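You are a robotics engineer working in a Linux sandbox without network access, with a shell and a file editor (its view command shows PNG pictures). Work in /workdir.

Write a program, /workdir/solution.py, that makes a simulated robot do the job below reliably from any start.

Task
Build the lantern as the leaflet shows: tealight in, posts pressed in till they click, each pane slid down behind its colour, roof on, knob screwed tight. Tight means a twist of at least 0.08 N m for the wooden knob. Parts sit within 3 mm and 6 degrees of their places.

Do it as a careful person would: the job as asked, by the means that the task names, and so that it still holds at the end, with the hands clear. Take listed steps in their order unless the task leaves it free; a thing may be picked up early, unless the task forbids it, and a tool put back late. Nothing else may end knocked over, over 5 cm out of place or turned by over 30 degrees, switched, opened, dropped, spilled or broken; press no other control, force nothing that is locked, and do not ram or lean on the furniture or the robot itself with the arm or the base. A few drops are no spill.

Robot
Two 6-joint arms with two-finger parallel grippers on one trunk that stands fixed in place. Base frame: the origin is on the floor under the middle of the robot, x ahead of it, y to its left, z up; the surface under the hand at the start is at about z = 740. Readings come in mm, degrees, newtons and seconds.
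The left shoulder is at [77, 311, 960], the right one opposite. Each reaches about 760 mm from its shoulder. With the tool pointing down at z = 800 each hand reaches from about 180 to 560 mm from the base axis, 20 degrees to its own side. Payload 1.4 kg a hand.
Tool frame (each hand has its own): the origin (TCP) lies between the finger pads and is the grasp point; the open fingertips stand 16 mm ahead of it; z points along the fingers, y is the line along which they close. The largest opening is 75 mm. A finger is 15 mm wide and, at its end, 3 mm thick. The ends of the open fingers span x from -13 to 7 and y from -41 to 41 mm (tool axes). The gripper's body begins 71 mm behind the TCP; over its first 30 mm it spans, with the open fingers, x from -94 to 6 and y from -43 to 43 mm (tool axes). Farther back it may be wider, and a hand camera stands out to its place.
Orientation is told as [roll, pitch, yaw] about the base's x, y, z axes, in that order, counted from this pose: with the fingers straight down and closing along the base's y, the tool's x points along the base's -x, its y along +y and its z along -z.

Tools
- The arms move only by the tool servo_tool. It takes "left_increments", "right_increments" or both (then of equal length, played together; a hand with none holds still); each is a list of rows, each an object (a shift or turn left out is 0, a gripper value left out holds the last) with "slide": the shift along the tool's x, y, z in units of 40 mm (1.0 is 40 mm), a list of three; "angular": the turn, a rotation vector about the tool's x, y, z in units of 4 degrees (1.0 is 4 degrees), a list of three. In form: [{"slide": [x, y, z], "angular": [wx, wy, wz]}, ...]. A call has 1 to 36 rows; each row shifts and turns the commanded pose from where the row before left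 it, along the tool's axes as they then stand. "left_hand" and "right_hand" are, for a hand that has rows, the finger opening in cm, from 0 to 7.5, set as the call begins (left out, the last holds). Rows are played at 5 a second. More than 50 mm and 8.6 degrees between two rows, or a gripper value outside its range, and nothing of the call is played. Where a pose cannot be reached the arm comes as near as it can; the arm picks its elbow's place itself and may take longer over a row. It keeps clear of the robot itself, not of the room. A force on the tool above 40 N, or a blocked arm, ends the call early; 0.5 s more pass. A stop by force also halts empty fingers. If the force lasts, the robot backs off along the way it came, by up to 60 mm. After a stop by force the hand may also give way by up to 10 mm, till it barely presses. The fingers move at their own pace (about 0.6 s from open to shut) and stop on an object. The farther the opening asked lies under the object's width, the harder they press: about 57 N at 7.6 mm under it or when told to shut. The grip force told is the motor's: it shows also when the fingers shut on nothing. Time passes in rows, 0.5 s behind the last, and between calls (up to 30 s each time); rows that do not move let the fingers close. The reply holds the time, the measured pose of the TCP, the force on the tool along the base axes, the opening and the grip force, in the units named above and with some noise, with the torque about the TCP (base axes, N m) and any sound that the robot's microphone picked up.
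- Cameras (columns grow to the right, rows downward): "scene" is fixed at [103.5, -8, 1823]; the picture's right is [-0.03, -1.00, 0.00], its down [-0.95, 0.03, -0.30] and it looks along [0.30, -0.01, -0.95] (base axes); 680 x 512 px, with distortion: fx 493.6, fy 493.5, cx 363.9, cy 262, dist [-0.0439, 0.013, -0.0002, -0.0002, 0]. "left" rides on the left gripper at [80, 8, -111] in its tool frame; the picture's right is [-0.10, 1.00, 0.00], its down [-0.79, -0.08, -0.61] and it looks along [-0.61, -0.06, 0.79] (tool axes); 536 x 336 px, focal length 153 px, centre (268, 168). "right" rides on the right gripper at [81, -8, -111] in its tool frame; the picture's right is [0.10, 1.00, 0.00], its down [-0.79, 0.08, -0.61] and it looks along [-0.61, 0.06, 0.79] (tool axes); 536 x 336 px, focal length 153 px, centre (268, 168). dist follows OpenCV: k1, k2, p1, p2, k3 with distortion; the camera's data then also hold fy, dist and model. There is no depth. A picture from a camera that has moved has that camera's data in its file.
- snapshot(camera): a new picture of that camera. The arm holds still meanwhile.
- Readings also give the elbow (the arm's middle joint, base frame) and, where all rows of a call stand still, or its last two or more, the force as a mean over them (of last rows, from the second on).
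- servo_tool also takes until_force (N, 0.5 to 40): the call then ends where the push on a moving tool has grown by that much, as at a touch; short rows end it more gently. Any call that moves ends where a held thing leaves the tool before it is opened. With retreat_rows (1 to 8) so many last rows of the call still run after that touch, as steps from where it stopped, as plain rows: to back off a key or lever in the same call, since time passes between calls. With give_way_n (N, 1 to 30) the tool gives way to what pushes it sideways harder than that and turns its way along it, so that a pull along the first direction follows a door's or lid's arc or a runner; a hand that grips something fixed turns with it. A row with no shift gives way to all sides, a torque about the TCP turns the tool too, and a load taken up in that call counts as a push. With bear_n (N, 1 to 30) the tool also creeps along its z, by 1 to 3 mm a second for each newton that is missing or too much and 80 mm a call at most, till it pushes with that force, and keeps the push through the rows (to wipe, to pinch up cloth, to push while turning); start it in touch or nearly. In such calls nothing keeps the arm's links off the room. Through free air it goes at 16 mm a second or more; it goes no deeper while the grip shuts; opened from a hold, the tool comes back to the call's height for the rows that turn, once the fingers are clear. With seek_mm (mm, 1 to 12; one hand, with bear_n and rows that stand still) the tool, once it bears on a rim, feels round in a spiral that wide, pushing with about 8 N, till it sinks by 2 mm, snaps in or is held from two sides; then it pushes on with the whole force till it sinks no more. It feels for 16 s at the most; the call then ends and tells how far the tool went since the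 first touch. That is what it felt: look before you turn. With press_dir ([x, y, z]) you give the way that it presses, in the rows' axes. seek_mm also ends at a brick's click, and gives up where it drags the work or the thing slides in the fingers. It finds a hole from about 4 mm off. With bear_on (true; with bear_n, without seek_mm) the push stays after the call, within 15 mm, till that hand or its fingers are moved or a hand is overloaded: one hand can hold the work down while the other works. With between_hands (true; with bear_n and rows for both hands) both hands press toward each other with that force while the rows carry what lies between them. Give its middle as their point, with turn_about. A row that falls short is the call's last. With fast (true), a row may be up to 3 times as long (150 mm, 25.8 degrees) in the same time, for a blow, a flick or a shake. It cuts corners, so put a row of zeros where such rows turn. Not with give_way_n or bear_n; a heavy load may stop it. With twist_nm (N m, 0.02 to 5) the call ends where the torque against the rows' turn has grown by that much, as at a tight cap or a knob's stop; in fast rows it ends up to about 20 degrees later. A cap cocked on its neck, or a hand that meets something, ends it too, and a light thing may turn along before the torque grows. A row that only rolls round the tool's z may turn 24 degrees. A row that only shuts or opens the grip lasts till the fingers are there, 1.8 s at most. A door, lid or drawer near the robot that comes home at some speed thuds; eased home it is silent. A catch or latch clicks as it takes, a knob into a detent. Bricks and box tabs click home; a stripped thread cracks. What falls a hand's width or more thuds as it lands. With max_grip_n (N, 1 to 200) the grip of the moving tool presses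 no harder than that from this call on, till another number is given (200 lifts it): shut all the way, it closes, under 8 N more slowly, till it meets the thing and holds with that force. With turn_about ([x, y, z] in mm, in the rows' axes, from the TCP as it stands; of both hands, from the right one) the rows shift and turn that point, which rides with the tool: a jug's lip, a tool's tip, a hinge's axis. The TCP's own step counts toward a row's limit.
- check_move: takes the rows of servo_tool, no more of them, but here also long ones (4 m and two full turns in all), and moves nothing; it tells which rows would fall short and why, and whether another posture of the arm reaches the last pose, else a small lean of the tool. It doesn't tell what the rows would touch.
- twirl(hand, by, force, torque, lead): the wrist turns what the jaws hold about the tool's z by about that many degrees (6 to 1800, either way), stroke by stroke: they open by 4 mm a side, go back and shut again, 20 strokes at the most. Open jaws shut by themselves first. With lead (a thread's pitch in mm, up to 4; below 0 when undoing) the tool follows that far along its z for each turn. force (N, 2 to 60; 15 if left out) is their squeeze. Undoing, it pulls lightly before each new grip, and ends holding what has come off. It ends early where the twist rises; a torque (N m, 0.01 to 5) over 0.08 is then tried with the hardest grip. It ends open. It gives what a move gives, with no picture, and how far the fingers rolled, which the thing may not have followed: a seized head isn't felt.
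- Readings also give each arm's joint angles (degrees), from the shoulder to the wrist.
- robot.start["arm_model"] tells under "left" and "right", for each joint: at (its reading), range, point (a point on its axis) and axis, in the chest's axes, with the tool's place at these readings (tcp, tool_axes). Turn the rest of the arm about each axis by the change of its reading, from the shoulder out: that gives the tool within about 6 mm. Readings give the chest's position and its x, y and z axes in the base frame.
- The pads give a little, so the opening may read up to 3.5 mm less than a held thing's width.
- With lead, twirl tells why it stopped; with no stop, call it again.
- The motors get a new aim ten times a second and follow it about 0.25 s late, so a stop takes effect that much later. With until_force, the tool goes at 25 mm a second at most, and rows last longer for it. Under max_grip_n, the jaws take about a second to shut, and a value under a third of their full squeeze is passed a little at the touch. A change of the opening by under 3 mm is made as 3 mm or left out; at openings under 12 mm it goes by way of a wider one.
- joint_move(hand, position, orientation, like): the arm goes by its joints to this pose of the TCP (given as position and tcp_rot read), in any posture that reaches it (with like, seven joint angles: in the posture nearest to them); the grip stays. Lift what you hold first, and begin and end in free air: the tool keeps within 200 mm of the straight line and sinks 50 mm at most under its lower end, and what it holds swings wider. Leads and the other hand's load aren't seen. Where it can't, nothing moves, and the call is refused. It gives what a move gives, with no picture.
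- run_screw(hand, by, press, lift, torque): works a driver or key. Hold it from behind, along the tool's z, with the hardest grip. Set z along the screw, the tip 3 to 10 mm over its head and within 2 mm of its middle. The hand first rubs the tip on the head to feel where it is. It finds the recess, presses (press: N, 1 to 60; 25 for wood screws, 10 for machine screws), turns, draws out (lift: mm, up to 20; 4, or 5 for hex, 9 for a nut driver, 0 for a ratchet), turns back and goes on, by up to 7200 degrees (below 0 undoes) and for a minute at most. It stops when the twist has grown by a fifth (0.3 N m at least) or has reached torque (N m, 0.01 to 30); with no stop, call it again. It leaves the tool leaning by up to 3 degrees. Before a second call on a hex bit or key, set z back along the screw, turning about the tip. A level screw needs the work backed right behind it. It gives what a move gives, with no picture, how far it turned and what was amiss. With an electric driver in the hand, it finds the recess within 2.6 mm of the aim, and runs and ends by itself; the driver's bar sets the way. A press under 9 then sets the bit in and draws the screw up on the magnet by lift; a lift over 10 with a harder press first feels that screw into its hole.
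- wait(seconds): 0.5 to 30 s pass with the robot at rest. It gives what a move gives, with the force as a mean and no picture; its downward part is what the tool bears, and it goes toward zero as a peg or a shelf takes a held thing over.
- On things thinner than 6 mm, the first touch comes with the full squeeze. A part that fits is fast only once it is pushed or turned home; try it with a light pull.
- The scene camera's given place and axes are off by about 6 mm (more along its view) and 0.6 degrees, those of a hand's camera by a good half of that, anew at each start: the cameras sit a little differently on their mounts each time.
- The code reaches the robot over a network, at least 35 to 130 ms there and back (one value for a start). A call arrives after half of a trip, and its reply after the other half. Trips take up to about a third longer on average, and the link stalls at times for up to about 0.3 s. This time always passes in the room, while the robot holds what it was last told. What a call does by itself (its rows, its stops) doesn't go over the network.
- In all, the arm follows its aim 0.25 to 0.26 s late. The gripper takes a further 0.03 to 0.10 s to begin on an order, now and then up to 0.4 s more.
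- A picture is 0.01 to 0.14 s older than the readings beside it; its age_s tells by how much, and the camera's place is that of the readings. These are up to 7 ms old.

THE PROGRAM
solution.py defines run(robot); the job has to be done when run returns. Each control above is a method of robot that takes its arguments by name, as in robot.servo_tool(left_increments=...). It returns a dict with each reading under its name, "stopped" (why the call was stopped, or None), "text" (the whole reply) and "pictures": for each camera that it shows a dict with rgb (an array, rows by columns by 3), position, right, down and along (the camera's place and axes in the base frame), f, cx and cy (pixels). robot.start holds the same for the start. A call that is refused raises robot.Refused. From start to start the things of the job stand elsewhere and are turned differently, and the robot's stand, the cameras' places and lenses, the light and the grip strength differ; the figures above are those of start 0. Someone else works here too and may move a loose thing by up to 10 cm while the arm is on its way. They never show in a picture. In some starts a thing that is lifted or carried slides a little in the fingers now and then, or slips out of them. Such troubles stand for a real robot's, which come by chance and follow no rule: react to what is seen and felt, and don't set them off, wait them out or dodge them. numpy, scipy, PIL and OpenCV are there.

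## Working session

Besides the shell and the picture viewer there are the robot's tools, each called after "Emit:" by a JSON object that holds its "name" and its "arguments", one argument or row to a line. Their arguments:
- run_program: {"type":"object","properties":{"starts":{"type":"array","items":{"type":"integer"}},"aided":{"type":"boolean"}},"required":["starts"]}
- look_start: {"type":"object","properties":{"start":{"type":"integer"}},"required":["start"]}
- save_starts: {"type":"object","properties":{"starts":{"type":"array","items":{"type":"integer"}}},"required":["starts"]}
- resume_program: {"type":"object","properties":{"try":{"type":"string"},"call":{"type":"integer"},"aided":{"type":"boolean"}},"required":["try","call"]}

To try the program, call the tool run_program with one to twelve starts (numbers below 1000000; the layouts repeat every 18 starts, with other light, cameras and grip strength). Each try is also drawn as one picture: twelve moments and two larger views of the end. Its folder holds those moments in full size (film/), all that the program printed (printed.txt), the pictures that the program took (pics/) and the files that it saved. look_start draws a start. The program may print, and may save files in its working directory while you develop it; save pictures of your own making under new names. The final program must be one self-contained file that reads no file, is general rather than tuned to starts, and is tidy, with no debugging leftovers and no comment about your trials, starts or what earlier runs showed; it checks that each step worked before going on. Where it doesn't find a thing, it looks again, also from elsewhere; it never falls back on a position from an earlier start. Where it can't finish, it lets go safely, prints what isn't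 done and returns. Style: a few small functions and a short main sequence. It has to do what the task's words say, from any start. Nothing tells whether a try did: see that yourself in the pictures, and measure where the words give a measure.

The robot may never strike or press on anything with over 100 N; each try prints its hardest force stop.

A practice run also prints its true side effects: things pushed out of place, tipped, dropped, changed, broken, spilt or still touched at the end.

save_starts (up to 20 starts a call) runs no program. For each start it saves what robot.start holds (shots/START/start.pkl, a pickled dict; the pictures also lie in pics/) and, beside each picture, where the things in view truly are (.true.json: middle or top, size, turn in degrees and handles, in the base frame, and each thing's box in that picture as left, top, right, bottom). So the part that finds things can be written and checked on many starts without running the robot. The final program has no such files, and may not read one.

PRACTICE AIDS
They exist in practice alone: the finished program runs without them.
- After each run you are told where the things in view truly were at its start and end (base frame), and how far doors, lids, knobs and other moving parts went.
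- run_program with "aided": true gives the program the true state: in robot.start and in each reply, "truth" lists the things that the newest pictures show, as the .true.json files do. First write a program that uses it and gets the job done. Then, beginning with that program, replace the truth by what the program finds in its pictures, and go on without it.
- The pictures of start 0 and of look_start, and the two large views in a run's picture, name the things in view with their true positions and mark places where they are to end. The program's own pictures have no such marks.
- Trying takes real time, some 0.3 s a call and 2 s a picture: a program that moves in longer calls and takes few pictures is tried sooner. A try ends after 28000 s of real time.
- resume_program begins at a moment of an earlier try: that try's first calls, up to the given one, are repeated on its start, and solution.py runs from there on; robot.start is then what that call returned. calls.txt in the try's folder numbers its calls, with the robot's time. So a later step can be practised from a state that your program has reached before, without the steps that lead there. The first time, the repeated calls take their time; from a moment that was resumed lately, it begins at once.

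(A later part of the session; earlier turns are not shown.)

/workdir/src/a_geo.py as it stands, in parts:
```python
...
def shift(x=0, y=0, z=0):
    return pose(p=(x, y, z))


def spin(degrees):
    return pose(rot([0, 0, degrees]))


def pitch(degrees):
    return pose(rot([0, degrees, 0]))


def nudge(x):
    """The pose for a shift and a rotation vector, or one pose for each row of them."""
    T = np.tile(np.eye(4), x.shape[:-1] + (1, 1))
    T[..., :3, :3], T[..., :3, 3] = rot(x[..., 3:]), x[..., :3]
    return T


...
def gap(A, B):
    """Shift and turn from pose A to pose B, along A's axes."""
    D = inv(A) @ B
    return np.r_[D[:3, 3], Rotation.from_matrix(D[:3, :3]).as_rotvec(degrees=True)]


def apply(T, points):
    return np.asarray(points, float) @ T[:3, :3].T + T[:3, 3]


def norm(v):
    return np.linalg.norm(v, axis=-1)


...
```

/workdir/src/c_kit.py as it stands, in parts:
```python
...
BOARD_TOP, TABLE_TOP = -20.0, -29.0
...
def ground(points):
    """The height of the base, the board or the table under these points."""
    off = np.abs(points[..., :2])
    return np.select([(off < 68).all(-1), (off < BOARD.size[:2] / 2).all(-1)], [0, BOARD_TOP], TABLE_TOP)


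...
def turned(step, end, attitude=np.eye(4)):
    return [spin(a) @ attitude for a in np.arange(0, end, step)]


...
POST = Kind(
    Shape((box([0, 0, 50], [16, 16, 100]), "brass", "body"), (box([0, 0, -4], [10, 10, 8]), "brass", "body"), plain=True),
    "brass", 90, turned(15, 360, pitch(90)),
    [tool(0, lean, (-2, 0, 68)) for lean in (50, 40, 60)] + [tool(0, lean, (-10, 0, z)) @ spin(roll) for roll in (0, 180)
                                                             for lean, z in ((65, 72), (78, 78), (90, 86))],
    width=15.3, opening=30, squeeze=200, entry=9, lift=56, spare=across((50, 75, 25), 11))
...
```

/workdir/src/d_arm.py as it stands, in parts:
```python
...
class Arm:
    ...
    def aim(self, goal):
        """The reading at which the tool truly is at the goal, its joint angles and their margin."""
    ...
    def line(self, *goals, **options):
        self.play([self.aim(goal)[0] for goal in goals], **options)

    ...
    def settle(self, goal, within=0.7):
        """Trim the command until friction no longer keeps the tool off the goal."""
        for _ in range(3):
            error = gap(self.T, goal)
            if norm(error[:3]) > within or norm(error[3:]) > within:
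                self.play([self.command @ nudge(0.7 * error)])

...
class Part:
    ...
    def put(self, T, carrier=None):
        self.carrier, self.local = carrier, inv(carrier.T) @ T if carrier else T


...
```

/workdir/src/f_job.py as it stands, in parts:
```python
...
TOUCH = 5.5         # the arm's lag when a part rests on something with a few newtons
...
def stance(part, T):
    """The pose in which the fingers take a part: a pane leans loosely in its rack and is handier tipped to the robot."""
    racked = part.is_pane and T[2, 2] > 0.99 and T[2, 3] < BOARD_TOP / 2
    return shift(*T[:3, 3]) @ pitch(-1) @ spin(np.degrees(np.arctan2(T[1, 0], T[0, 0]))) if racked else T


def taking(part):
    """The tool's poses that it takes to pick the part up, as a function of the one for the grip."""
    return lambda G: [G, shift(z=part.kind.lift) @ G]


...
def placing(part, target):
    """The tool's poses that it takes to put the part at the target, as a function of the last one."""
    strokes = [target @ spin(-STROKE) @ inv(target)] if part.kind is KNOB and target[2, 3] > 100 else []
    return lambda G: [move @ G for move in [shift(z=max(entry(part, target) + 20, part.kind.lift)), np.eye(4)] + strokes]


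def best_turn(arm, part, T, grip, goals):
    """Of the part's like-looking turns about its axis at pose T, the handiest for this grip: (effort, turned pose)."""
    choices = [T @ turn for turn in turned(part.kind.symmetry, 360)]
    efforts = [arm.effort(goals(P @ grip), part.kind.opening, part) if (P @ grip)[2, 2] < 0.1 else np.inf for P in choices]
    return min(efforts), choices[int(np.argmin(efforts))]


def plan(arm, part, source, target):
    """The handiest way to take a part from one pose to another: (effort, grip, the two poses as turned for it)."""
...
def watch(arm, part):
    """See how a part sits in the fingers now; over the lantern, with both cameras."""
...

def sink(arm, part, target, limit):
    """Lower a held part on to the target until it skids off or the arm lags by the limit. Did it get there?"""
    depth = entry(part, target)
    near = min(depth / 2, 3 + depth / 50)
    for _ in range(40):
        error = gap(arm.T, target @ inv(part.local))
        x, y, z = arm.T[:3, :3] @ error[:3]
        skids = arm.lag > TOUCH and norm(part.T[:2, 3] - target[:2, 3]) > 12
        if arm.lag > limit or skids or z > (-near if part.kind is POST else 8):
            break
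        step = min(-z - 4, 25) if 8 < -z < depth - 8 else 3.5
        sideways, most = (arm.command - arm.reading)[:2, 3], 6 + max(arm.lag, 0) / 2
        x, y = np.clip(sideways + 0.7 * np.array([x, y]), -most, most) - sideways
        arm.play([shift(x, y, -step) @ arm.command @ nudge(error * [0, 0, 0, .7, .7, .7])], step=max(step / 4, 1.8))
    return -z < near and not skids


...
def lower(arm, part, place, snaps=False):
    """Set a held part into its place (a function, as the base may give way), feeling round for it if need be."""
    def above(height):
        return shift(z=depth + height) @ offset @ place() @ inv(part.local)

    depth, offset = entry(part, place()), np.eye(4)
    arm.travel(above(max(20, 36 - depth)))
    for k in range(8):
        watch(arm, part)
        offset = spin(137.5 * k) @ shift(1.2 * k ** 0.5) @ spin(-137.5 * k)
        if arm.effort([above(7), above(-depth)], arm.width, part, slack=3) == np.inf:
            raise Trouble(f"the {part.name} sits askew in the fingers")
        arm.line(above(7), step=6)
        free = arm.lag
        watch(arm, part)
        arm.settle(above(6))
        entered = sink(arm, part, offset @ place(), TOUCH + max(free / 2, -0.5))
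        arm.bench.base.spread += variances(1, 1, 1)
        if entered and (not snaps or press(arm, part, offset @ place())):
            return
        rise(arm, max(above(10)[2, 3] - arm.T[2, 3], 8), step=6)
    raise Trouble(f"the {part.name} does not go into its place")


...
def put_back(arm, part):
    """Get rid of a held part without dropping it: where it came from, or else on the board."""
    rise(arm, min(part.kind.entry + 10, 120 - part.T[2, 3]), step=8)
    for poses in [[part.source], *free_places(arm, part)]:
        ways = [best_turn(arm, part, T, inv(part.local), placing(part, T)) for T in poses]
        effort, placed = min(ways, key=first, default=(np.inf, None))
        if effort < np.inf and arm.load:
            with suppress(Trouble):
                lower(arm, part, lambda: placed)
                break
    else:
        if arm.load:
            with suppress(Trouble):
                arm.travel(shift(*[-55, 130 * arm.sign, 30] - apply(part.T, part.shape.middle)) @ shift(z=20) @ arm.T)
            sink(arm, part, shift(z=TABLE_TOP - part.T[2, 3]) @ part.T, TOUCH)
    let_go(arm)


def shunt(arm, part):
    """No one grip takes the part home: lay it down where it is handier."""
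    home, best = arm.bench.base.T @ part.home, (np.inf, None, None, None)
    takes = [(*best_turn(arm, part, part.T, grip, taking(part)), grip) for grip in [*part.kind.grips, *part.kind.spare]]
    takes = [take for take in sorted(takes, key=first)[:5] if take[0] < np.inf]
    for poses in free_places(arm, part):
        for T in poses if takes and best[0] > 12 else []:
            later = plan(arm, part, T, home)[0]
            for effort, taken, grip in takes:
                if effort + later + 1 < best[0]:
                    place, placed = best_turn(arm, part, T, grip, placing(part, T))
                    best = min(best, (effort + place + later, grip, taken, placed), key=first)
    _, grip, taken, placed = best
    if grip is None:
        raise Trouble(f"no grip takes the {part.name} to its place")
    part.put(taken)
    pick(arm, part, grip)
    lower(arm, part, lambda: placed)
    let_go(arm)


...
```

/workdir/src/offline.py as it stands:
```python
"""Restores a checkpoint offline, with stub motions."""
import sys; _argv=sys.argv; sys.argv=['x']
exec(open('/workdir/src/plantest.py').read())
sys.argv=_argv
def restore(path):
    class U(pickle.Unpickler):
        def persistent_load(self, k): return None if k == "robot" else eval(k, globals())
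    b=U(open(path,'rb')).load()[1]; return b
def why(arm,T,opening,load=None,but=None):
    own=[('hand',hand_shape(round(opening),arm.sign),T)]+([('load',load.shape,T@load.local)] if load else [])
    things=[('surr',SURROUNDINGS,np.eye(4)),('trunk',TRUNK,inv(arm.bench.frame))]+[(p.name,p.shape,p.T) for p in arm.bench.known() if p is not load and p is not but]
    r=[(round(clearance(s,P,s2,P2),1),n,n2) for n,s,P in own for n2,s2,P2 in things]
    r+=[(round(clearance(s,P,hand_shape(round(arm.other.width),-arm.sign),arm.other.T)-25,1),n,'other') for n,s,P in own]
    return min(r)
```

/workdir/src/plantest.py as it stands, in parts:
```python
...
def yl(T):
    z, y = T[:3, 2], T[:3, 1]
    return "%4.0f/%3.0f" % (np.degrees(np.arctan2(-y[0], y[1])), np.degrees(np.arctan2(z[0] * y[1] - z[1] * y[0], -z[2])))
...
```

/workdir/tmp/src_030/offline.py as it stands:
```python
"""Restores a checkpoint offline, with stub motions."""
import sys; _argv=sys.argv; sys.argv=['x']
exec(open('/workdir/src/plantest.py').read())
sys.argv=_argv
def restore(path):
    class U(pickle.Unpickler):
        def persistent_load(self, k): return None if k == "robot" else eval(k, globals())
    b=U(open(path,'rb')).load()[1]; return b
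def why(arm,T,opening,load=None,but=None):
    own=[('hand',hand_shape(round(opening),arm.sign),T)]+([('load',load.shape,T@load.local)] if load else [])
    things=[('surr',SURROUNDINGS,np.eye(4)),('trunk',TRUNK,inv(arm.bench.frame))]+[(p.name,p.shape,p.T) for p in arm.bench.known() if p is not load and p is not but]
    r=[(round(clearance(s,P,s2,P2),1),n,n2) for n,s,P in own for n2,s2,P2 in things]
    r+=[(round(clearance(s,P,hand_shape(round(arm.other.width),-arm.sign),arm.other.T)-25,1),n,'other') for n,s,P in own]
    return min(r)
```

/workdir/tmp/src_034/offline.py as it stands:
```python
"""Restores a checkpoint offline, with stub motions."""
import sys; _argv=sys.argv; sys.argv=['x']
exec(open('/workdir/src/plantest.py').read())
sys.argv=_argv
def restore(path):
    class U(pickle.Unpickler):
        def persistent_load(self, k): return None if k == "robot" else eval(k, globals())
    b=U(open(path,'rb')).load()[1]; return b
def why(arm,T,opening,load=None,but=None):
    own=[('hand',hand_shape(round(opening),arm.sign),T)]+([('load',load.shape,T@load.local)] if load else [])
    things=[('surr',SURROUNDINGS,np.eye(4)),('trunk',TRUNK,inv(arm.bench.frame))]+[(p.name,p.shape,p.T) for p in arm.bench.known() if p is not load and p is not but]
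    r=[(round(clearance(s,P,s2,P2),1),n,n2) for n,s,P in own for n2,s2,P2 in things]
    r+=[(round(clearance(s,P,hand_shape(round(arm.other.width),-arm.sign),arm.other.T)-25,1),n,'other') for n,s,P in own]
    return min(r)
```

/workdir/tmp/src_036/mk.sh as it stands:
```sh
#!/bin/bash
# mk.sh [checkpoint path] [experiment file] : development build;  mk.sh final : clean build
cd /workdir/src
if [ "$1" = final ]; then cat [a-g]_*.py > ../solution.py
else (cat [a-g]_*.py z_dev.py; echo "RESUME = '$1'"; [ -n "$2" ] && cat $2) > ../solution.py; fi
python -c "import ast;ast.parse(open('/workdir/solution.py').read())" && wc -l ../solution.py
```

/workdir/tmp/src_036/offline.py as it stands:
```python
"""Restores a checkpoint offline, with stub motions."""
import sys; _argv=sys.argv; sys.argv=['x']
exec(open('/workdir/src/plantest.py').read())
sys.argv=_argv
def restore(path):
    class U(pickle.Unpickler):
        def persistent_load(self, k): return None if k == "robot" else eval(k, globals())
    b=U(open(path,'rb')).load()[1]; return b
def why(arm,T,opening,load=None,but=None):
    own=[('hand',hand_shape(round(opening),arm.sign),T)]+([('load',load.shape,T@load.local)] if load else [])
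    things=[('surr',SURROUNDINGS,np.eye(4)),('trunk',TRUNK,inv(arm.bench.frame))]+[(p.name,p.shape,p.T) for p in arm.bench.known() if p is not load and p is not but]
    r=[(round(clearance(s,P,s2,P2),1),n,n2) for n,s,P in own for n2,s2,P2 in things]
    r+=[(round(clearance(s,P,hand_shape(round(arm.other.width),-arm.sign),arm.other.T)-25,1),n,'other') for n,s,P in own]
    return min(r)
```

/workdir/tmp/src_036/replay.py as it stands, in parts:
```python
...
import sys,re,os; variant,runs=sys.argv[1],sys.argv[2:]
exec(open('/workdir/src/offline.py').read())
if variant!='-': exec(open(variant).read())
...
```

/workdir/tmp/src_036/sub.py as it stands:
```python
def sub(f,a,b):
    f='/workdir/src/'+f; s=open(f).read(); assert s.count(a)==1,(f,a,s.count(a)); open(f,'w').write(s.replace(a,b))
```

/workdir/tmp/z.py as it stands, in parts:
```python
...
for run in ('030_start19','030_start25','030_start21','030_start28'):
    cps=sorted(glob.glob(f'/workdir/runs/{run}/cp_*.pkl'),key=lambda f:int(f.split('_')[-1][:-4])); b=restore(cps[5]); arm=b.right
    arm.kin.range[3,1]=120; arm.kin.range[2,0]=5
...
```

```bash
cd /workdir; for s in 77 78 79 82 84 85 87; do echo "== $s"; grep -v "look l\|look r\|sink\|swing\|base?" runs/044_start$s/printed.txt | sed -n '/DROP/,$p' | grep "spot post\|plan\|trying\|fingers l\|confirm" | awk '/spot post/{last=$0; next} {if(last!=""){print last; last=""} print}' | cut -c1-175 | head -19; done
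```

```text
== 77
[75 94s]     fingers l 35.4 -> 35.2 0.2
dropped on purpose; trying again
[76 96s]     fingers l 0 -> 15.2 60.0
[137 166s]     fingers l 30 -> 30.1 0.1
[152 189s]    spot post 47 True [-45.4 108.6 -13.3 -14.3  88.7  20.9] [46.4 56.4 67.3 68.4 49.9 48.1 57.9]
[152 189s]   plan post inf  cpu 26
[154 196s]      confirm post [48] 0.42 (0.13 0.42) moved [-8.5 11.7  0.7 -1.2  0.2 -1.8] | est [-11.4 137.8 -11.9] true [-34. 129. -12.] tilt 90
[156 197s]      confirm post [49] 0.52 (0.52 0.53) moved [-0.2 -0.2 -0.  -0.9 -1.1  0.3] | est [-11.6 137.6 -12. ] true [-34. 129. -12.] tilt 90
[158 199s]      confirm post [50] 0.47 (0.47 0.50) moved [ 0.3  0.2 -0.1 -0.2 -0.8 -0. ] | est [-11.2 137.9 -12.1] true [-34. 129. -12.] tilt 90
[162 204s]     fingers l 0 -> 15.2 60.0
[178 220s]     fingers l 30 -> 30.1 0.0
[187 236s]    spot post 55 True [-195.1  157.2  -22.2  -53.6   74.2   34.9] [85.  84.6 81.7 76.8 77.3 84.  76.6]
[187 236s]   plan post inf  cpu 36
no grip takes the post to its place; trying again
[193 244s]    spot post 57 True [-193.7  157.6  -23.6  -58.7   70.7   27.8] [80.5 75.8 77.  80.4 67.7 60.9 82.9]
[193 244s]   plan post inf  cpu 39
no grip takes the post to its place; trying again
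[199 251s]    spot post 59 True [-193.8  156.9  -24.   -58.3   70.8   28.4] [82.3 82.3 77.1 77.9 77.7 78.4 82.4]
[199 251s]   plan post inf  cpu 42
== 78
[148 156s]     fingers l 35.4 -> 35.3 0.1
dropped on purpose; trying again
[149 158s]     fingers l 0 -> 0.0 40.5
[164 178s]    spot post 51 True [ 35.2 170.5 -13.1  67.9  74.7 -71.9] [78.4 85.8 81.3 76.6 54.5 53.2 78.5]
[164 178s]   plan post inf  cpu 24
no grip takes the post to its place; trying again
[170 186s]    spot post 53 True [ 32.2 169.7  -9.1  70.   73.1 -67.1] [79.4 78.5 50.5 53.9 69.2 65.4 56.6]
[170 186s]   plan post inf  cpu 27
[172 196s]      confirm post [54] 0.69 (0.69 0.75) moved [ 0.6 -0.5 -1.9 -1.9 -0.  -2.2] | est [ 34.1 123.3 -13.7] true [ 34. 124. -12.] tilt 90
[174 197s]      confirm post [55] 0.84 (0.84 0.84) moved [ 0.2  0.   0.1 -0.  -0.3 -0.2] | est [ 34.4 123.3 -13.5] true [ 34. 124. -12.] tilt 90
[176 199s]      confirm post [56] 0.79 (0.79 0.81) moved [-0.1 -0.2  0.2 -0.2 -0.1  0.1] | est [ 34.3 123.1 -13.4] true [ 34. 124. -12.] tilt 90
[180 203s]     fingers l 0 -> 15.0 58.2
[196 226s]     fingers l 30 -> 30.1 0.2
[203 235s]    spot post 61 True [-168.7  156.2  -23.3  -75.1   59.8   59.6] [83.1 77.9 83.5 76.4 74.7 72.8 75.4]
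[203 235s]   plan post inf  cpu 38
no grip takes the post to its place; trying again
[209 244s]    spot post 63 True [-168.5  156.5  -23.1  -75.1   59.6   59.5] [82.  75.1 82.3 76.  54.5 57.3 83.6]
[209 244s]   plan post inf  cpu 42
no grip takes the post to its place; trying again
== 79
[73 87s]     fingers l 35.2 -> 35.2 0.2
dropped on purpose; trying again
[74 89s]     fingers l 0 -> 0.0 40.7
[90 114s]    spot post 31 True [  43.4   99.4  -17.4  126.1   -4.6 -128.1] [85.1 74.9 30.7 50.3 32.6 48.4 69.2]
[90 114s]   plan post inf  cpu 20
no grip takes the post to its place; trying again
[96 127s]    spot post 33 True [  46.4  106.3   -8.  -126.    -2.2  124.8] [71.2 62.8 50.  52.8 47.8 47.8 71.1]
[96 127s]   plan post inf  cpu 23
[98 134s]      confirm post [34] 0.84 (0.84 0.87) moved [-2.9 -1.9 -4.6  0.9  0.2 -0.1] | est [ -2.5 105.2 -13. ] true [ -3. 104. -12.] tilt 90
[100 135s]      confirm post [35] 0.83 (0.83 0.84) moved [-0.1 -0.4 -0.2 -0.1 -0.1 -0.1] | est [ -2.6 104.8 -13.2] true [ -3. 104. -12.] tilt 90
[102 137s]      confirm post [36] 0.80 (0.80 0.79) moved [ 0.6  0.1 -0.1 -1.   0.8 -0. ] | est [ -2.  105.  -13.3] true [ -3. 104. -12.] tilt 90
[106 141s]     fingers l 0 -> 15.4 54.3
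[122 159s]     fingers l 30 -> 30.4 0.0
[129 169s]    spot post 41 True [-184.8  147.6  -34.7  -50.    75.9   44.7] [84.4 85.1 78.5 83.7 74.5 78.5 82.1]
[129 169s]   plan post inf  cpu 31
no grip takes the post to its place; trying again
[135 178s]    spot post 43 True [-143.7  236.1  -22.    93.9   42.2  -79.6] [84.1 78.1 78.1 82.6 76.6 77.2 79.9]
[135 178s]   plan post inf  cpu 34
no grip takes the post to its place; trying again
== 82
[74 89s]     fingers l 35.0 -> 35.0 0.0
dropped on purpose; trying again
[75 91s]     fingers l 0 -> 0.0 45.9
[92 118s]    spot post 31 True [ 32.1 -23.7   4.3  77.1  59.5 -82.5] [64.6 71.2 53.8 53.2 39.2 14.2 10.8]
[92 118s]   plan post inf  cpu 20
[96 127s]      confirm post [32] 0.00 (0.00 0.00) moved [-0.  0. -0.  0.  0.  0.] | est [ 20.2 -68.    7.1] true [54. 69. 34.] tilt 14
the post is not where it was; trying again
[102 137s]    spot post 34 True [ 55.    5.9   0.6 -57.6  85.1  78. ] [74.2 74.2 74.2 76.6 68.4 52.3 78.3]
[102 137s]   plan post inf  cpu 28
no grip takes the post to its place; trying again
[108 146s]    spot post 36 True [ 54.3 103.3   7.2  70.3  68.1 -71.4] [83.1 81.1 70.1 76.1 77.5 68.4 76.3]
[108 146s]   plan post inf  cpu 31
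[110 153s]      confirm post [37] 0.54 (0.54 0.55) moved [-0.5 -0.9  0.2  0.6  0.9  0.6] | est [52.1 56.4  7.8] true [52. 57.  8.] tilt 90
[112 155s]      confirm post [38] 0.58 (0.58 0.59) moved [-0.5 -0.5 -0.   0.   0.7 -0.1] | est [51.6 56.   7.8] true [52. 57.  8.] tilt 90
[114 156s]      confirm post [39] 0.64 (0.64 0.63) moved [ 0.2 -0.   0.2 -0.1  0.4 -0.1] | est [51.8 55.9  8.1] true [52. 57.  8.] tilt 90
[118 161s]     fingers l 0 -> 15.4 60.2
[131 180s]     fingers l 30 -> 30.4 0.3
[138 189s]    spot post 44 True [-169.8  154.5  -22.9  -74.4   60.6   58.8] [80.7 73.5 74.4 75.8 55.7 58.9 73.4]
[138 189s]   plan post inf  cpu 39
== 84
[110 118s]     fingers l 35.3 -> 35.3 0.1
dropped on purpose; trying again
[111 120s]     fingers l 0 -> 0.0 40.3
[127 142s]    spot post 44 True [ 75.7  12.6  -2.5 -68.7  66.1  77.8] [80.6 86.8 79.9 76.1 68.8 65.3 65.3]
[127 142s]   plan post inf  cpu 27
no grip takes the post to its place; trying again
[133 151s]    spot post 46 True [ 79.1 120.9 -10.   67.9  68.9 -73.5] [74.3 70.4 79.3 78.1 69.6 29.3 72.4]
[133 151s]   plan post inf  cpu 30
[135 161s]      confirm post [47] 0.36 (0.36 0.37) moved [-1.5 -0.6  1.   0.7 -0.9  0.8] | est [76.2 74.4 -7.4] true [63. 65.  8.] tilt 90
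the post is not where it was; trying again
[140 169s]    spot post 49 True [ 62.7 111.3   8.3  67.9  72.4 -67.7] [78.8 84.3 72.1 74.  30.5 31.3 73.3]
[140 169s]   plan post inf  cpu 38
[142 176s]      confirm post [50] 0.68 (0.68 0.68) moved [-1.3 -0.2 -0.  -1.6  1.9 -1.6] | est [63.4 65.2  7.1] true [63. 65.  8.] tilt 90
[144 177s]      confirm post [51] 0.66 (0.66 0.66) moved [ 0.1  0.  -0.2 -0.3 -0.4 -0.2] | est [63.4 65.3  6.9] true [63. 65.  8.] tilt 90
[146 179s]      confirm post [52] 0.70 (0.70 0.70) moved [-0.2  0.2  0.4 -0.3 -0.1 -0. ] | est [63.3 65.5  7.3] true [63. 65.  8.] tilt 90
[150 183s]     fingers l 0 -> 15.3 57.0
[165 203s]     fingers l 30 -> 30.2 0.1
[172 213s]    spot post 57 True [-169.7  153.7  -20.3  -76.    61.6   58.1] [82.8 80.6 74.4 74.5 61.2 65.4 80.2]
[172 213s]   plan post inf  cpu 46
== 85
[148 159s]     fingers l 35.5 -> 35.3 0.1
dropped on purpose; trying again
[149 161s]     fingers l 0 -> 0.0 37.0
[164 180s]    spot post 51 True [-80.  165.7  -1.4  -6.8  92.5   3.3] [78.1 65.2 62.5 78.7 73.  72.2 75.8]
[164 180s]   plan post inf  cpu 25
no grip takes the post to its place; trying again
[170 188s]    spot post 53 True [  55.1  262.7    1.8 -110.5   41.4   96.9] [75.3 69.5 75.8 69.  44.4 48.7 76.6]
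[170 188s]   plan post inf  cpu 28
[172 197s]      confirm post [54] 0.65 (0.65 0.72) moved [ 0.5 -1.   0.7  2.1 -0.5 -0. ] | est [ 21.4 292.   -3.4] true [ 21. 292.  -4.] tilt 98
[174 198s]      confirm post [55] 0.74 (0.74 0.77) moved [-0.2 -0.4 -0.3  0.9 -0.  -0.2] | est [ 21.2 291.6  -3.7] true [ 21. 292.  -4.] tilt 98
[176 200s]      confirm post [56] 0.65 (0.65 0.66) moved [ 0.5  0.  -0.2  0.4 -0.3  0.1] | est [ 21.7 291.6  -3.9] true [ 21. 292.  -4.] tilt 98
[178 202s]     fingers l 0 -> 15.2 52.9
[193 218s]     fingers l 30 -> 30.1 0.1
[200 228s]    spot post 61 True [-170.6  156.6  -20.6  -69.8   72.7   66.6] [69.7 64.1 68.6 63.3 47.4 42.  69.5]
[200 228s]   plan post inf  cpu 37
[202 234s]      confirm post [62] 0.81 (0.81 0.86) moved [-1.9 -0.8  1.   3.6 -1.   2.5] | est [-170.8  201.7  -22.1] true [-171.  200.  -21.] tilt 90
[204 236s]      confirm post [63] 0.78 (0.78 0.84) moved [ 0.  -0.1  0.1 -0.   2.1  0. ] | est [-170.7  201.6  -21.9] true [-171.  200.  -21.] tilt 90
[206 237s]      confirm post [64] 0.77 (0.77 0.80) moved [-1.6  2.4  0.2 -0.9  1.  -0.1] | est [-172.3  204.   -21.7] true [-171.  200.  -21.] tilt 90
[210 241s]     fingers l 0 -> 15.2 53.3
== 87
[73 85s]     fingers l 35.2 -> 35.2 0.1
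dropped on purpose; trying again
[74 87s]     fingers l 0 -> 0.0 41.8
[90 108s]    spot post 31 True [ 60.2  92.1   9.   71.9  70.6 -70.4] [76.5 69.9 71.8 68.5 44.  43.5 75.1]
[90 108s]   plan post inf  cpu 19
[92 119s]      confirm post [32] 0.32 (0.32 0.30) moved [ 0.8 -0.1  0.   1.4  3.8  1.5] | est [59.3 46.1  7.3] true [57. 47.  8.] tilt 90
the post is not where it was; trying again
[98 128s]    spot post 34 True [ 74.7  -1.6 -14.4 -65.1  71.1  68.4] [66.2 77.9 71.4 70.6 46.2 44.3 73. ]
[98 128s]   plan post inf  cpu 28
[101 145s]      confirm post [35] 0.00 (0.00 0.10) moved [ 0.2 -0.1 -0.1  0.6  0.1  0.7] | est [ 77.7  44.2 -13.6] true [57. 47.  8.] tilt 90
the post is not where it was; trying again
[107 155s]    spot post 37 True [ 60.   91.6   8.9  72.8  69.8 -68.7] [79.6 79.6 76.  76.4 51.8 28.3 77.6]
[107 155s]   plan post inf  cpu 43
[109 162s]      confirm post [38] 0.65 (0.65 0.63) moved [-0.8  0.8  0.2 -2.3 -1.4 -2.9] | est [57.9 46.5  7.1] true [57. 47.  8.] tilt 90
[111 163s]      confirm post [39] 0.69 (0.69 0.69) moved [-0.1 -0.4  0.2 -0.1  0.  -0.1] | est [57.8 46.   7.3] true [57. 47.  8.] tilt 90
[113 165s]      confirm post [40] 0.76 (0.76 0.75) moved [-0.3 -0.2  0.2 -0.4  1.7  0.1] | est [57.5 45.8  7.5] true [57. 47.  8.] tilt 90
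[117 169s]     fingers l 0 -> 15.2 58.9
[132 190s]     fingers l 30 -> 30.4 0.0
[139 201s]    spot post 45 True [-192.4  155.5  -22.5  -53.4   75.6   38. ] [78.  71.1 71.9 74.9 78.4 70.7 75.3]
```

```bash
cd /workdir; ls runs/044_start78 | head -20; cat > tmp/sh.py <<'E'
import sys; A=sys.argv[1:]; sys.argv=['x']
exec(open('/workdir/src/offline.py').read())
import glob
run=A[0]; cp=sorted(glob.glob(f'/workdir/runs/{run}/cp_*.pkl'),key=lambda f:int(f.split('_')[-1][:-4]))[-1]
b=restore(cp); arm=b.left
p=next(q for q in b.parts[1:5] if q.carrier is None)
for T in (nudge(np.array(eval(A[1]))),):
    print('axis',T[:3,2].round(2),'mid',apply(T,p.shape.middle), 'lowest', apply(T,p.shape.rim)[:,2].min())
    p.put(T); home=b.base.T@p.home
    for k,g in enumerate(p.kind.grips):
        out=[]
        for turn in turned(90,360):
            G_=T@turn@g
            if G_[2,2]<0.1: out.append((why(arm,G_,30,but=p), round(arm.aim(G_)[2]), round(arm.aim(shift(z=56)@G_)[2]), yl(G_)))
        print(k,'%.1f'%best_turn(arm,p,home,g,placing(p,home))[0],out)
E
python tmp/sh.py 044_start78 "[-168.7,156.2,-23.3,-75.1,59.8,59.6]"; python tmp/sh.py 044_start77 "[-195.,158.,-21.2,-54.,75.,33.9]"
```

```text
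calls.pkl
calls.txt
cp_133.pkl
cp_21.pkl
cp_59.pkl
cp_95.pkl
film
film.png
log.pkl
pics
printed.txt
solution.py
axis [-0.  1. -0.] mid [-168.7  202.2  -23.5] lowest -33.26472221799152
0 0.5 [((np.float64(-15.8), 'hand', 'surr'), 39, 38, '  90/-40'), ((np.float64(-29.7), 'hand', 'surr'), -54, -65, '  89/-41')]
1 0.5 [((np.float64(-29.6), 'hand', 'surr'), 34, 34, '  90/-50'), ((np.float64(-29.9), 'hand', 'surr'), -42, -52, '  89/-51')]
2 0.5 [((np.float64(-11.8), 'hand', 'surr'), 34, 34, '  90/-30'), ((np.float64(-29.8), 'hand', 'surr'), -65, -77, '  89/-31')]
3 0.5 [((np.float64(-4.2), 'hand', 'surr'), 32, 33, '  90/-25'), ((np.float64(-29.6), 'hand', 'surr'), -75, -88, '  89/-26')]
4 0.5 [((np.float64(-4.2), 'hand', 'surr'), 28, 31, '  90/-12'), ((np.float64(-29.9), 'hand', 'surr'), -88, -102, '  89/-13')]
5 1.6 [((np.float64(-4.0), 'hand', 'surr'), 27, 27, '  90/ -0'), ((np.float64(-27.0), 'hand', 'surr'), -97, -68, '  89/ -1')]
6 inf [((np.float64(-4.7), 'hand', 'surr'), 26, 30, ' -90/ 25'), ((np.float64(-28.8), 'hand', 'surr'), -90, -64, ' -91/ 26')]
7 inf [((np.float64(-4.7), 'hand', 'surr'), 27, 31, ' -90/ 12'), ((np.float64(-27.3), 'hand', 'surr'), -98, -71, ' -91/ 13')]
8 inf [((np.float64(-4.1), 'hand', 'surr'), 30, 34, ' -90/  0'), ((np.float64(-26.6), 'hand', 'surr'), -101, -73, ' -91/  1')]
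axis [ 0.5  0.8 -0. ] mid [-170.3  196.8  -21.7] lowest -31.97165799810606
0 0.5 [((np.float64(-15.9), 'hand', 'surr'), 50, 44, '  58/-41'), ((np.float64(-29.9), 'hand', 'surr'), -52, -64, '  55/-43')]
1 0.5 [((np.float64(-29.5), 'hand', 'surr'), 43, 34, '  58/-51'), ((np.float64(-29.9), 'hand', 'surr'), -47, -59, '  55/-53')]
2 0.5 [((np.float64(-10.3), 'hand', 'surr'), 41, 42, '  58/-31'), ((np.float64(-32.7), 'hand', 'post'), -56, -69, '  55/-33')]
3 0.5 [((np.float64(-2.8), 'hand', 'surr'), 38, 39, '  58/-26'), ((np.float64(-30.0), 'hand', 'surr'), -62, -76, '  55/-28')]
4 0.5 [((np.float64(-2.9), 'hand', 'surr'), 29, 32, '  58/-13'), ((np.float64(-35.6), 'hand', 'post'), -65, -79, '  55/-15')]
5 inf [((np.float64(-2.8), 'hand', 'surr'), 23, 27, '  58/ -1'), ((np.float64(-24.5), 'hand', 'surr'), -64, -79, '  55/ -3')]
6 inf [((np.float64(-3.3), 'hand', 'surr'), -2, -2, '-122/ 26'), ((np.float64(-26.0), 'hand', 'surr'), -67, -82, '-125/ 28')]
7 inf [((np.float64(-3.5), 'hand', 'surr'), 11, 11, '-122/ 13'), ((np.float64(-24.4), 'hand', 'surr'), -64, -78, '-125/ 15')]
8 inf [((np.float64(-2.9), 'hand', 'surr'), 16, 20, '-122/  1'), ((np.float64(-23.6), 'hand', 'surr'), -58, -71, '-125/  3')]
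```

```bash
cd /workdir; python - <<'E'
import glob,re,numpy as np
L=[]
for f in sorted(glob.glob('runs/03[0-9]_*/printed.txt')+glob.glob('runs/04[01]_*/printed.txt')):
    part=None
    for l in open(f):
        if '=====' in l: part=l.split('=====')[1].strip()
        if ' settled ' in l:
            v=np.array([float(x) for x in re.findall(r'-?\d+\.?\d*',l.split('lag')[1])])
            L.append((np.linalg.norm(v),v[2],f.split('/')[1],part,l.strip()[:90]))
L.sort(reverse=True)
print(len(L)); 
for x in L[:25]: print(x[2],x[3],x[4])
print(np.percentile([x[0] for x in L],[50,90,99]))
E
```

```text
2156
031_start29 post 1 [397 400s]     settled [ 10.9 -27.7  15.9] [ 6.8 -3.5 -5.9] lag [  33.2 -106.7   29.3]
031_start29 post 1 [411 419s]     settled [ 10.  -27.   17.6] [ 7.3 -3.8 -5.6] lag [  32.6 -105.6   32.8]
031_start29 post 1 [390 390s]     settled [ 11.3 -27.3  17. ] [ 7.5 -3.7 -5.9] lag [  32.3 -105.5   30.7]
031_start20 post 1 [260 281s]     settled [  7.4 -27.5  15.5] [ 7.3 -3.5 -5.4] lag [  23.9 -106.5   23.8]
031_start29 post 1 [418 429s]     settled [  9.1 -26.5  17. ] [ 6.8 -3.6 -5.8] lag [  32.3 -101.9   32.4]
031_start20 post 1 [253 271s]     settled [  8.1 -27.4  16.4] [ 7.4 -3.5 -5.5] lag [  21.  -106.8   23.1]
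031_start29 post 1 [404 409s]     settled [ 10.2 -26.5  15.6] [ 6.4 -3.1 -5.4] lag [  31.8 -102.1   28.9]
031_start20 post 1 [274 300s]     settled [  8.  -27.1  15.7] [ 7.  -3.7 -5.6] lag [  23.4 -105.1   23.2]
031_start20 post 1 [267 290s]     settled [  8.1 -25.7  14.6] [ 6.8 -3.7 -5.4] lag [  21.5 -100.6   22.3]
031_start20 post 1 [295 328s]     settled [  5.5 -25.5  14.6] [ 6.7 -3.1 -4.8] lag [ 22.9 -97.3  25.3]
031_start20 post 1 [281 310s]     settled [  4.9 -24.7  12.8] [ 6.2 -2.3 -4.9] lag [ 20.8 -94.7  23.5]
031_start20 post 1 [288 319s]     settled [  6.4 -24.1  13.1] [ 6.2 -2.8 -4.8] lag [ 19.4 -91.1  24.4]
031_start26 post 2 [191 195s]     settled [-7.5  5.6 -6.4] [-0.5  1.4  2.5] lag [-23.1 -57.4 -40.7]
031_start25 post 1 [235 266s]     settled [-15.    2.6   5.4] [-0.7  3.9 -0.4] lag [-45.6   9.7  20. ]
031_start29 post 1 [425 438s]     settled [5.5 2.7 5.2] [-0.9 -1.8 -0.9] lag [ 22.2 -27.1  23. ]
031_start27 post 1 [143 149s]     settled [ 8.8 -0.6  2.6] [-0.3 -2.5 -1.3] lag [ 28.9 -25.8  15.7]
041_start73 knob 10 [648 963s]     settled [ 1.1 10.   5.6] [-1.7 -2.2  1.4] lag [ 1.  36.3 20.1]
031_start27 post 1 [171 172s]     settled [ 6.3 -5.   5.6] [ 1.2 -1.6 -0.3] lag [ 24.3 -18.2  18.3]
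031_start27 post 1 [164 166s]     settled [ 5.7 -4.7  5.6] [ 1.1 -1.8 -0.3] lag [ 19.1 -19.7  17.5]
031_start27 post 1 [157 161s]     settled [ 6.2 -3.5  5.9] [ 0.9 -1.6  0. ] lag [ 19.6 -15.3  18. ]
031_start27 post 1 [150 155s]     settled [ 4.5 -4.9  3.3] [ 1.2 -1.1 -0.1] lag [ 22.1 -17.7  10.5]
031_start29 post 1 [432 444s]     settled [ 5.2 -4.   6.1] [ 0.9 -1.8 -1.6] lag [ 16.  -13.6  19.9]
031_start20 post 1 [302 337s]     settled [3.3 0.9 3.3] [-0.5 -1.  -0.6] lag [ 11.3 -21.5  13.7]
031_start27 post 1 [185 183s]     settled [ 4.  -3.9  3.6] [ 0.9 -1.  -0.6] lag [ 16.5 -17.   11.6]
031_start27 post 1 [243 246s]     settled [-2.9 -0.  -4.4] [0.3 0.9 0.5] lag [-16.9   1.  -18.1]
[ 2.28473193  4.72069907 28.35600511]
```

```bash
cd /workdir; python - <<'E'
import glob,re,numpy as np
L=[]
for f in sorted(glob.glob('runs/03[0-9]_*/printed.txt')+glob.glob('runs/04[01]_*/printed.txt')):
    part=None; txt=open(f).read()
    if 'on purpose' in txt or 'start73' in f: continue
    for l in txt.split('\n'):
        if '=====' in l: part=l.split('=====')[1].strip()
        if ' settled ' in l:
            v=np.array([float(x) for x in re.findall(r'-?\d+\.?\d*',l.split('lag')[1])])
            L.append((np.linalg.norm(v),v[2],f.split('/')[1],part,l.strip()[:90]))
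L.sort(reverse=True)
print(len(L)); 
for x in L[:10]: print(x[2],x[3],x[4])
print(np.percentile([x[0] for x in L],[50,90,99]))
E
```

```text
1961
031_start29 post 1 [397 400s]     settled [ 10.9 -27.7  15.9] [ 6.8 -3.5 -5.9] lag [  33.2 -106.7   29.3]
031_start29 post 1 [411 419s]     settled [ 10.  -27.   17.6] [ 7.3 -3.8 -5.6] lag [  32.6 -105.6   32.8]
031_start29 post 1 [390 390s]     settled [ 11.3 -27.3  17. ] [ 7.5 -3.7 -5.9] lag [  32.3 -105.5   30.7]
031_start20 post 1 [260 281s]     settled [  7.4 -27.5  15.5] [ 7.3 -3.5 -5.4] lag [  23.9 -106.5   23.8]
031_start29 post 1 [418 429s]     settled [  9.1 -26.5  17. ] [ 6.8 -3.6 -5.8] lag [  32.3 -101.9   32.4]
031_start20 post 1 [253 271s]     settled [  8.1 -27.4  16.4] [ 7.4 -3.5 -5.5] lag [  21.  -106.8   23.1]
031_start29 post 1 [404 409s]     settled [ 10.2 -26.5  15.6] [ 6.4 -3.1 -5.4] lag [  31.8 -102.1   28.9]
031_start20 post 1 [274 300s]     settled [  8.  -27.1  15.7] [ 7.  -3.7 -5.6] lag [  23.4 -105.1   23.2]
031_start20 post 1 [267 290s]     settled [  8.1 -25.7  14.6] [ 6.8 -3.7 -5.4] lag [  21.5 -100.6   22.3]
031_start20 post 1 [295 328s]     settled [  5.5 -25.5  14.6] [ 6.7 -3.1 -4.8] lag [ 22.9 -97.3  25.3]
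[ 2.29128785  4.70744092 29.43766424]
```

```bash
cd /workdir; python - <<'E'
import glob,re,numpy as np,collections
C=collections.defaultdict(float)
for f in sorted(glob.glob('runs/03[0-9]_*/printed.txt')+glob.glob('runs/04[01]_*/printed.txt')):
    txt=open(f).read()
    for l in txt.split('\n'):
        if ' settled ' in l:
            v=np.array([float(x) for x in re.findall(r'-?\d+\.?\d*',l.split('lag')[1])])
            k=(f.split('/')[1],'DROP' in txt); C[k]=max(C[k],np.linalg.norm(v))
print([(k,round(v)) for k,v in C.items() if v>7]); print(len(C))
E
grep -v "look l\|look r\|base?" runs/031_start29/printed.txt | sed -n '/===== post 1/,$p' | cut -c1-190 | head -40
```

```text
[(('030_start23', False), 8), (('030_start28', False), 8), (('031_start20', False), 112), (('031_start25', False), 51), (('031_start26', False), 74), (('031_start27', False), 42), (('031_start29', False), 116), (('032_start25', False), 8), (('032_start27', False), 9), (('034_start24', False), 8), (('034_start26', False), 18), (('034_start31', False), 14), (('034_start40', False), 8), (('036_start43', False), 14), (('036_start44', False), 13), (('036_start45', False), 10), (('036_start53', False), 13), (('041_start65', False), 8), (('041_start67', False), 8), (('041_start68', False), 8), (('041_start70', False), 8), (('041_start73', False), 42), (('041_start75', False), 9)]
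70
[61 70s] ===== post 1
[61 70s]   plan post 1.0 yaw -0 lean 50 -> yaw -0 lean 50 cpu 8
[61 70s]     swing lack 0.92 2 [ 52.2 147.8 105. ]
[61 70s]     swing lack 0.45 3 [ 61.7 139.8 115.4]
[61 70s]     swing lack 0.29 3 [ 65.3 137.2 117.6]
[61 70s]     swing lack 0.43 3 [ 46.1 138.7 114.3]
[61 70s]     swing lack 0.13 3 [ 54.  136.5 124.9]
[61 70s]     swing lack 0.88 3 [ 65.1 147.7 107.8]
[61 70s]     swing lack 0.23 3 [ 42.9 135.3 112.8]
[61 70s]     swing lack 0.65 3 [ 58.2 127.7 106.1]
[61 70s]     swing lack 0.17 3 [ 69.  135.1 119.4]
[61 70s]     swing lack 0.11 4 [ 63.  134.8 123.4]
[61 70s]     swing lack 0.17 4 [ 66.4 133.9 122.6]
[61 70s]     swing lack 0.27 4 [ 49.8 134.  117.7]
[61 70s]     swing lack 0.17 4 [ 61.6 133.7 111.1]
[61 70s]     swing lack 0.67 4 [ 65.6 145.1 112.1]
[61 70s]     swing lack 0.32 4 [ 43.3 131.7 116.7]
[61 70s]     swing lack 0.70 4 [ 60.1 126.8 107.3]
[61 70s]     swing lack 0.12 4 [ 68.3 133.8 108.1]
[61 70s]     swing lack 0.16 5 [ 66.5 134.2 122.6]
[61 70s]     swing lack 0.10 5 [ 68.6 133.5 122. ]
[61 70s]     swing lack 0.31 5 [ 49.8 133.6 120.1]
[61 70s]     swing lack 0.17 5 [ 62.5 133.7 110.6]
[61 70s]     swing lack 0.68 5 [ 67.2 144.6 111.5]
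[61 70s]     swing lack 0.37 5 [ 45.  131.7 115.7]
[61 70s]     swing lack 0.70 5 [ 61.3 126.7 106.9]
[61 70s]     swing lack 0.13 5 [ 68.9 133.7 107.9]
[62 74s]     swing l [  0.7 148.  205.4] yaw -9 lean 46 lag [-1.5  0.3  0.4]
[63 76s]     swing l [ 53.  137.  165.7] yaw -3 lean 49 lag [-1.   0.5  0.8]
[64 77s]     swing l [ 64.7 134.8 203.6] yaw -1 lean 50 lag [1.7 0.  0.2]
[65 78s]     swing l [ 67.3 135.6  98.4] yaw -0 lean 50 lag [1.3 0.7 2.4]
[66 78s]      confirm post [22] 0.83 (0.83 0.81) moved [-0.1  0.6 -0.9  0.   0.3 -0. ] | est [ 67.9 135.6  37.1] true [ 68. 135.  38.] tilt 0
[68 79s]      confirm post [23] 0.84 (0.84 0.86) moved [ 1.5 -0.3  1.  -0.1 -0.4  0. ] | est [ 69.4 135.3  38.1] true [ 68. 135.  38.] tilt 0
[70 80s]      confirm post [24] 0.92 (0.92 0.92) moved [ 0.1  0.1  0.1  0.  -0.  -0. ] | est [ 69.4 135.4  38.2] true [ 68. 135.  38.] tilt 0
[71 82s]     settled [-0.   0.2 -0.6] [0.2 0.1 0.1] lag [0.1 1.  0.6]
[72 83s]     fingers l 0 -> 15.4 49.8
[74 85s]      watch post [25] 0.82 (0.82 0.86) moved [-0.4 -0.4 -0.4  0.3 -0.3 -0.3] | est [ 67.7 136.7  71.1] true [ 67. 137.  70.] tilt 1
[75 87s]     swing l [ 43.1 -44.1 103. ] yaw -0 lean 49 lag [ 1.1 -0.7  1.2]
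[77 87s]      watch post [26, 27] 0.64 (0.64 0.65) moved [ 0.6 -0.5 -0.6  0.2  0.3 -0.3] | est [ 44.1 -44.9  79.8] true [ 44. -45.  79.] tilt 1
[80 89s]      watch post [28, 29] 0.67 (0.67 0.69) moved [ 0.2 -0.5 -0.   0.1  0.  -0.2] | est [ 43.3 -44.   62.2] true [ 43. -44.  62.] tilt 1
```

```bash
cd /workdir/src; python - <<'E'
exec(open('sub.py').read())
sub('f_job.py','''    """The pose in which the fingers take a part: a pane leans loosely in its rack and is handier tipped to the robot."""
    racked = part.is_pane and T[2, 2] > 0.99 and T[2, 3] < BOARD_TOP / 2
    return shift(*T[:3, 3]) @ pitch(-1) @ spin(np.degrees(np.arctan2(T[1, 0], T[0, 0]))) if racked else T
''','''    """The pose in which the fingers take a part that is seen at pose T."""
    if part.is_pane and T[2, 2] > 0.99 and T[2, 3] < BOARD_TOP / 2:     # loose in its rack: handier tipped to the robot
        return shift(*T[:3, 3]) @ pitch(-1) @ spin(np.degrees(np.arctan2(T[1, 0], T[0, 0])))
    if part.kind is POST and abs(T[2, 2]) < 0.3:                        # lying: flat on one face
        middle, roll = apply(T, part.shape.middle), np.degrees(np.arctan2(T[2, 1], T[2, 0]))
        return shift(z=max(ground(middle) + 8 - middle[2], 0)) @ T @ spin((roll + 45) % 90 - 45)
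    return T
''')
sub('f_job.py','''    takes = [(*best_turn(arm, part, part.T, grip, taking(part)), grip) for grip in [*part.kind.grips, *part.kind.spare]]
''','''    source, grips = stance(part, part.T), [*part.kind.grips, *part.kind.spare]
    takes = [(*best_turn(arm, part, source, grip, taking(part)), grip) for grip in grips]
''')
sub('f_job.py','''        free = arm.lag
        watch(arm, part)
''','''        free = arm.lag
        if free > 2 * TOUCH:        # it bears on something already: it has slid down in the fingers
            part.put(shift(z=-7 - free) @ part.T, arm)
            arm.line(above(20), step=6)
            continue
        watch(arm, part)
''')
sub('d_arm.py','''        """Trim the command until friction no longer keeps the tool off the goal."""
        for _ in range(3):
            error = gap(self.T, goal)
            if norm(error[:3]) > within or norm(error[3:]) > within:
''','''        """Trim the command until friction no longer keeps the tool off the goal, but force nothing."""
        for _ in range(3):
            error, lead = gap(self.T, goal), gap(self.reading, self.command)
            if max(norm(error[:3]), norm(error[3:])) > within and norm(lead[:3]) < 9:
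''')
E
sed -i 's/def sink(arm, part, target, limit):/def sink(arm, part, target, limit=TOUCH):/; s/sink(arm, part, shift(z=TABLE_TOP - part.T\[2, 3\]) @ part.T, TOUCH)/sink(arm, part, shift(z=TABLE_TOP - part.T[2, 3]) @ part.T)/' f_job.py
cd ..; cat >> tmp/sh.py <<'E'
    print(plan(arm,p,T,home)[0])
E
python tmp/sh.py 044_start78 "[-168.7,156.2,-23.3,-75.1,59.8,59.6]" | tail -1; python tmp/sh.py 044_start77 "[-195.,158.,-21.2,-54.,75.,33.9]" | tail -1;  python tmp/sh.py 044_start79 "[-184.8,147.6,-34.7,-50.,75.9,44.7]" | tail -1; python tmp/sh.py 044_start79 "[-143.7,236.1,-22.,93.9,42.2,-79.6]" | tail -12|cut -c1-250; cd src; ./mk.sh
```

```text
5.137810330664811
5.356899172227067
4.105322024770659
axis [-0.5 -0.9 -0. ] mid [-165.7  195.7  -23.3] lowest -34.51591513624369
0 0.5 [((np.float64(-19.3), 'hand', 'surr'), 47, 47, '-119/-42'), ((np.float64(-30.0), 'hand', 'surr'), -70, -81, '-111/-47')]
1 inf [((np.float64(-29.0), 'hand', 'surr'), 41, 38, '-119/-52'), ((np.float64(-30.0), 'hand', 'surr'), -60, -70, '-111/-57')]
2 0.5 [((np.float64(-12.1), 'hand', 'surr'), 52, 53, '-119/-32'), ((np.float64(-30.0), 'hand', 'surr'), -79, -91, '-111/-37')]
3 0.5 [((np.float64(-4.7), 'hand', 'surr'), 49, 50, '-119/-27'), ((np.float64(-30.0), 'hand', 'surr'), -88, -101, '-111/-32')]
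4 0.5 [((np.float64(-5.0), 'hand', 'surr'), 42, 44, '-119/-14'), ((np.float64(-30.0), 'hand', 'surr'), -97, -110, '-111/-19')]
5 inf [((np.float64(-4.8), 'hand', 'surr'), 37, 40, '-119/ -2'), ((np.float64(-29.9), 'hand', 'surr'), -101, -114, '-111/ -7')]
6 inf [((np.float64(-5.2), 'hand', 'surr'), 15, 15, '  61/ 27'), ((np.float64(-30.0), 'hand', 'surr'), -100, -113, '  69/ 32')]
7 inf [((np.float64(-5.5), 'hand', 'surr'), 23, 23, '  61/ 14'), ((np.float64(-28.4), 'hand', 'surr'), -103, -116, '  69/ 19')]
8 inf [((np.float64(-5.1), 'hand', 'surr'), 30, 30, '  61/  2'), ((np.float64(-27.5), 'hand', 'surr'), -100, -113, '  69/  7')]
6.011573581598266
1462 ../solution.py
```

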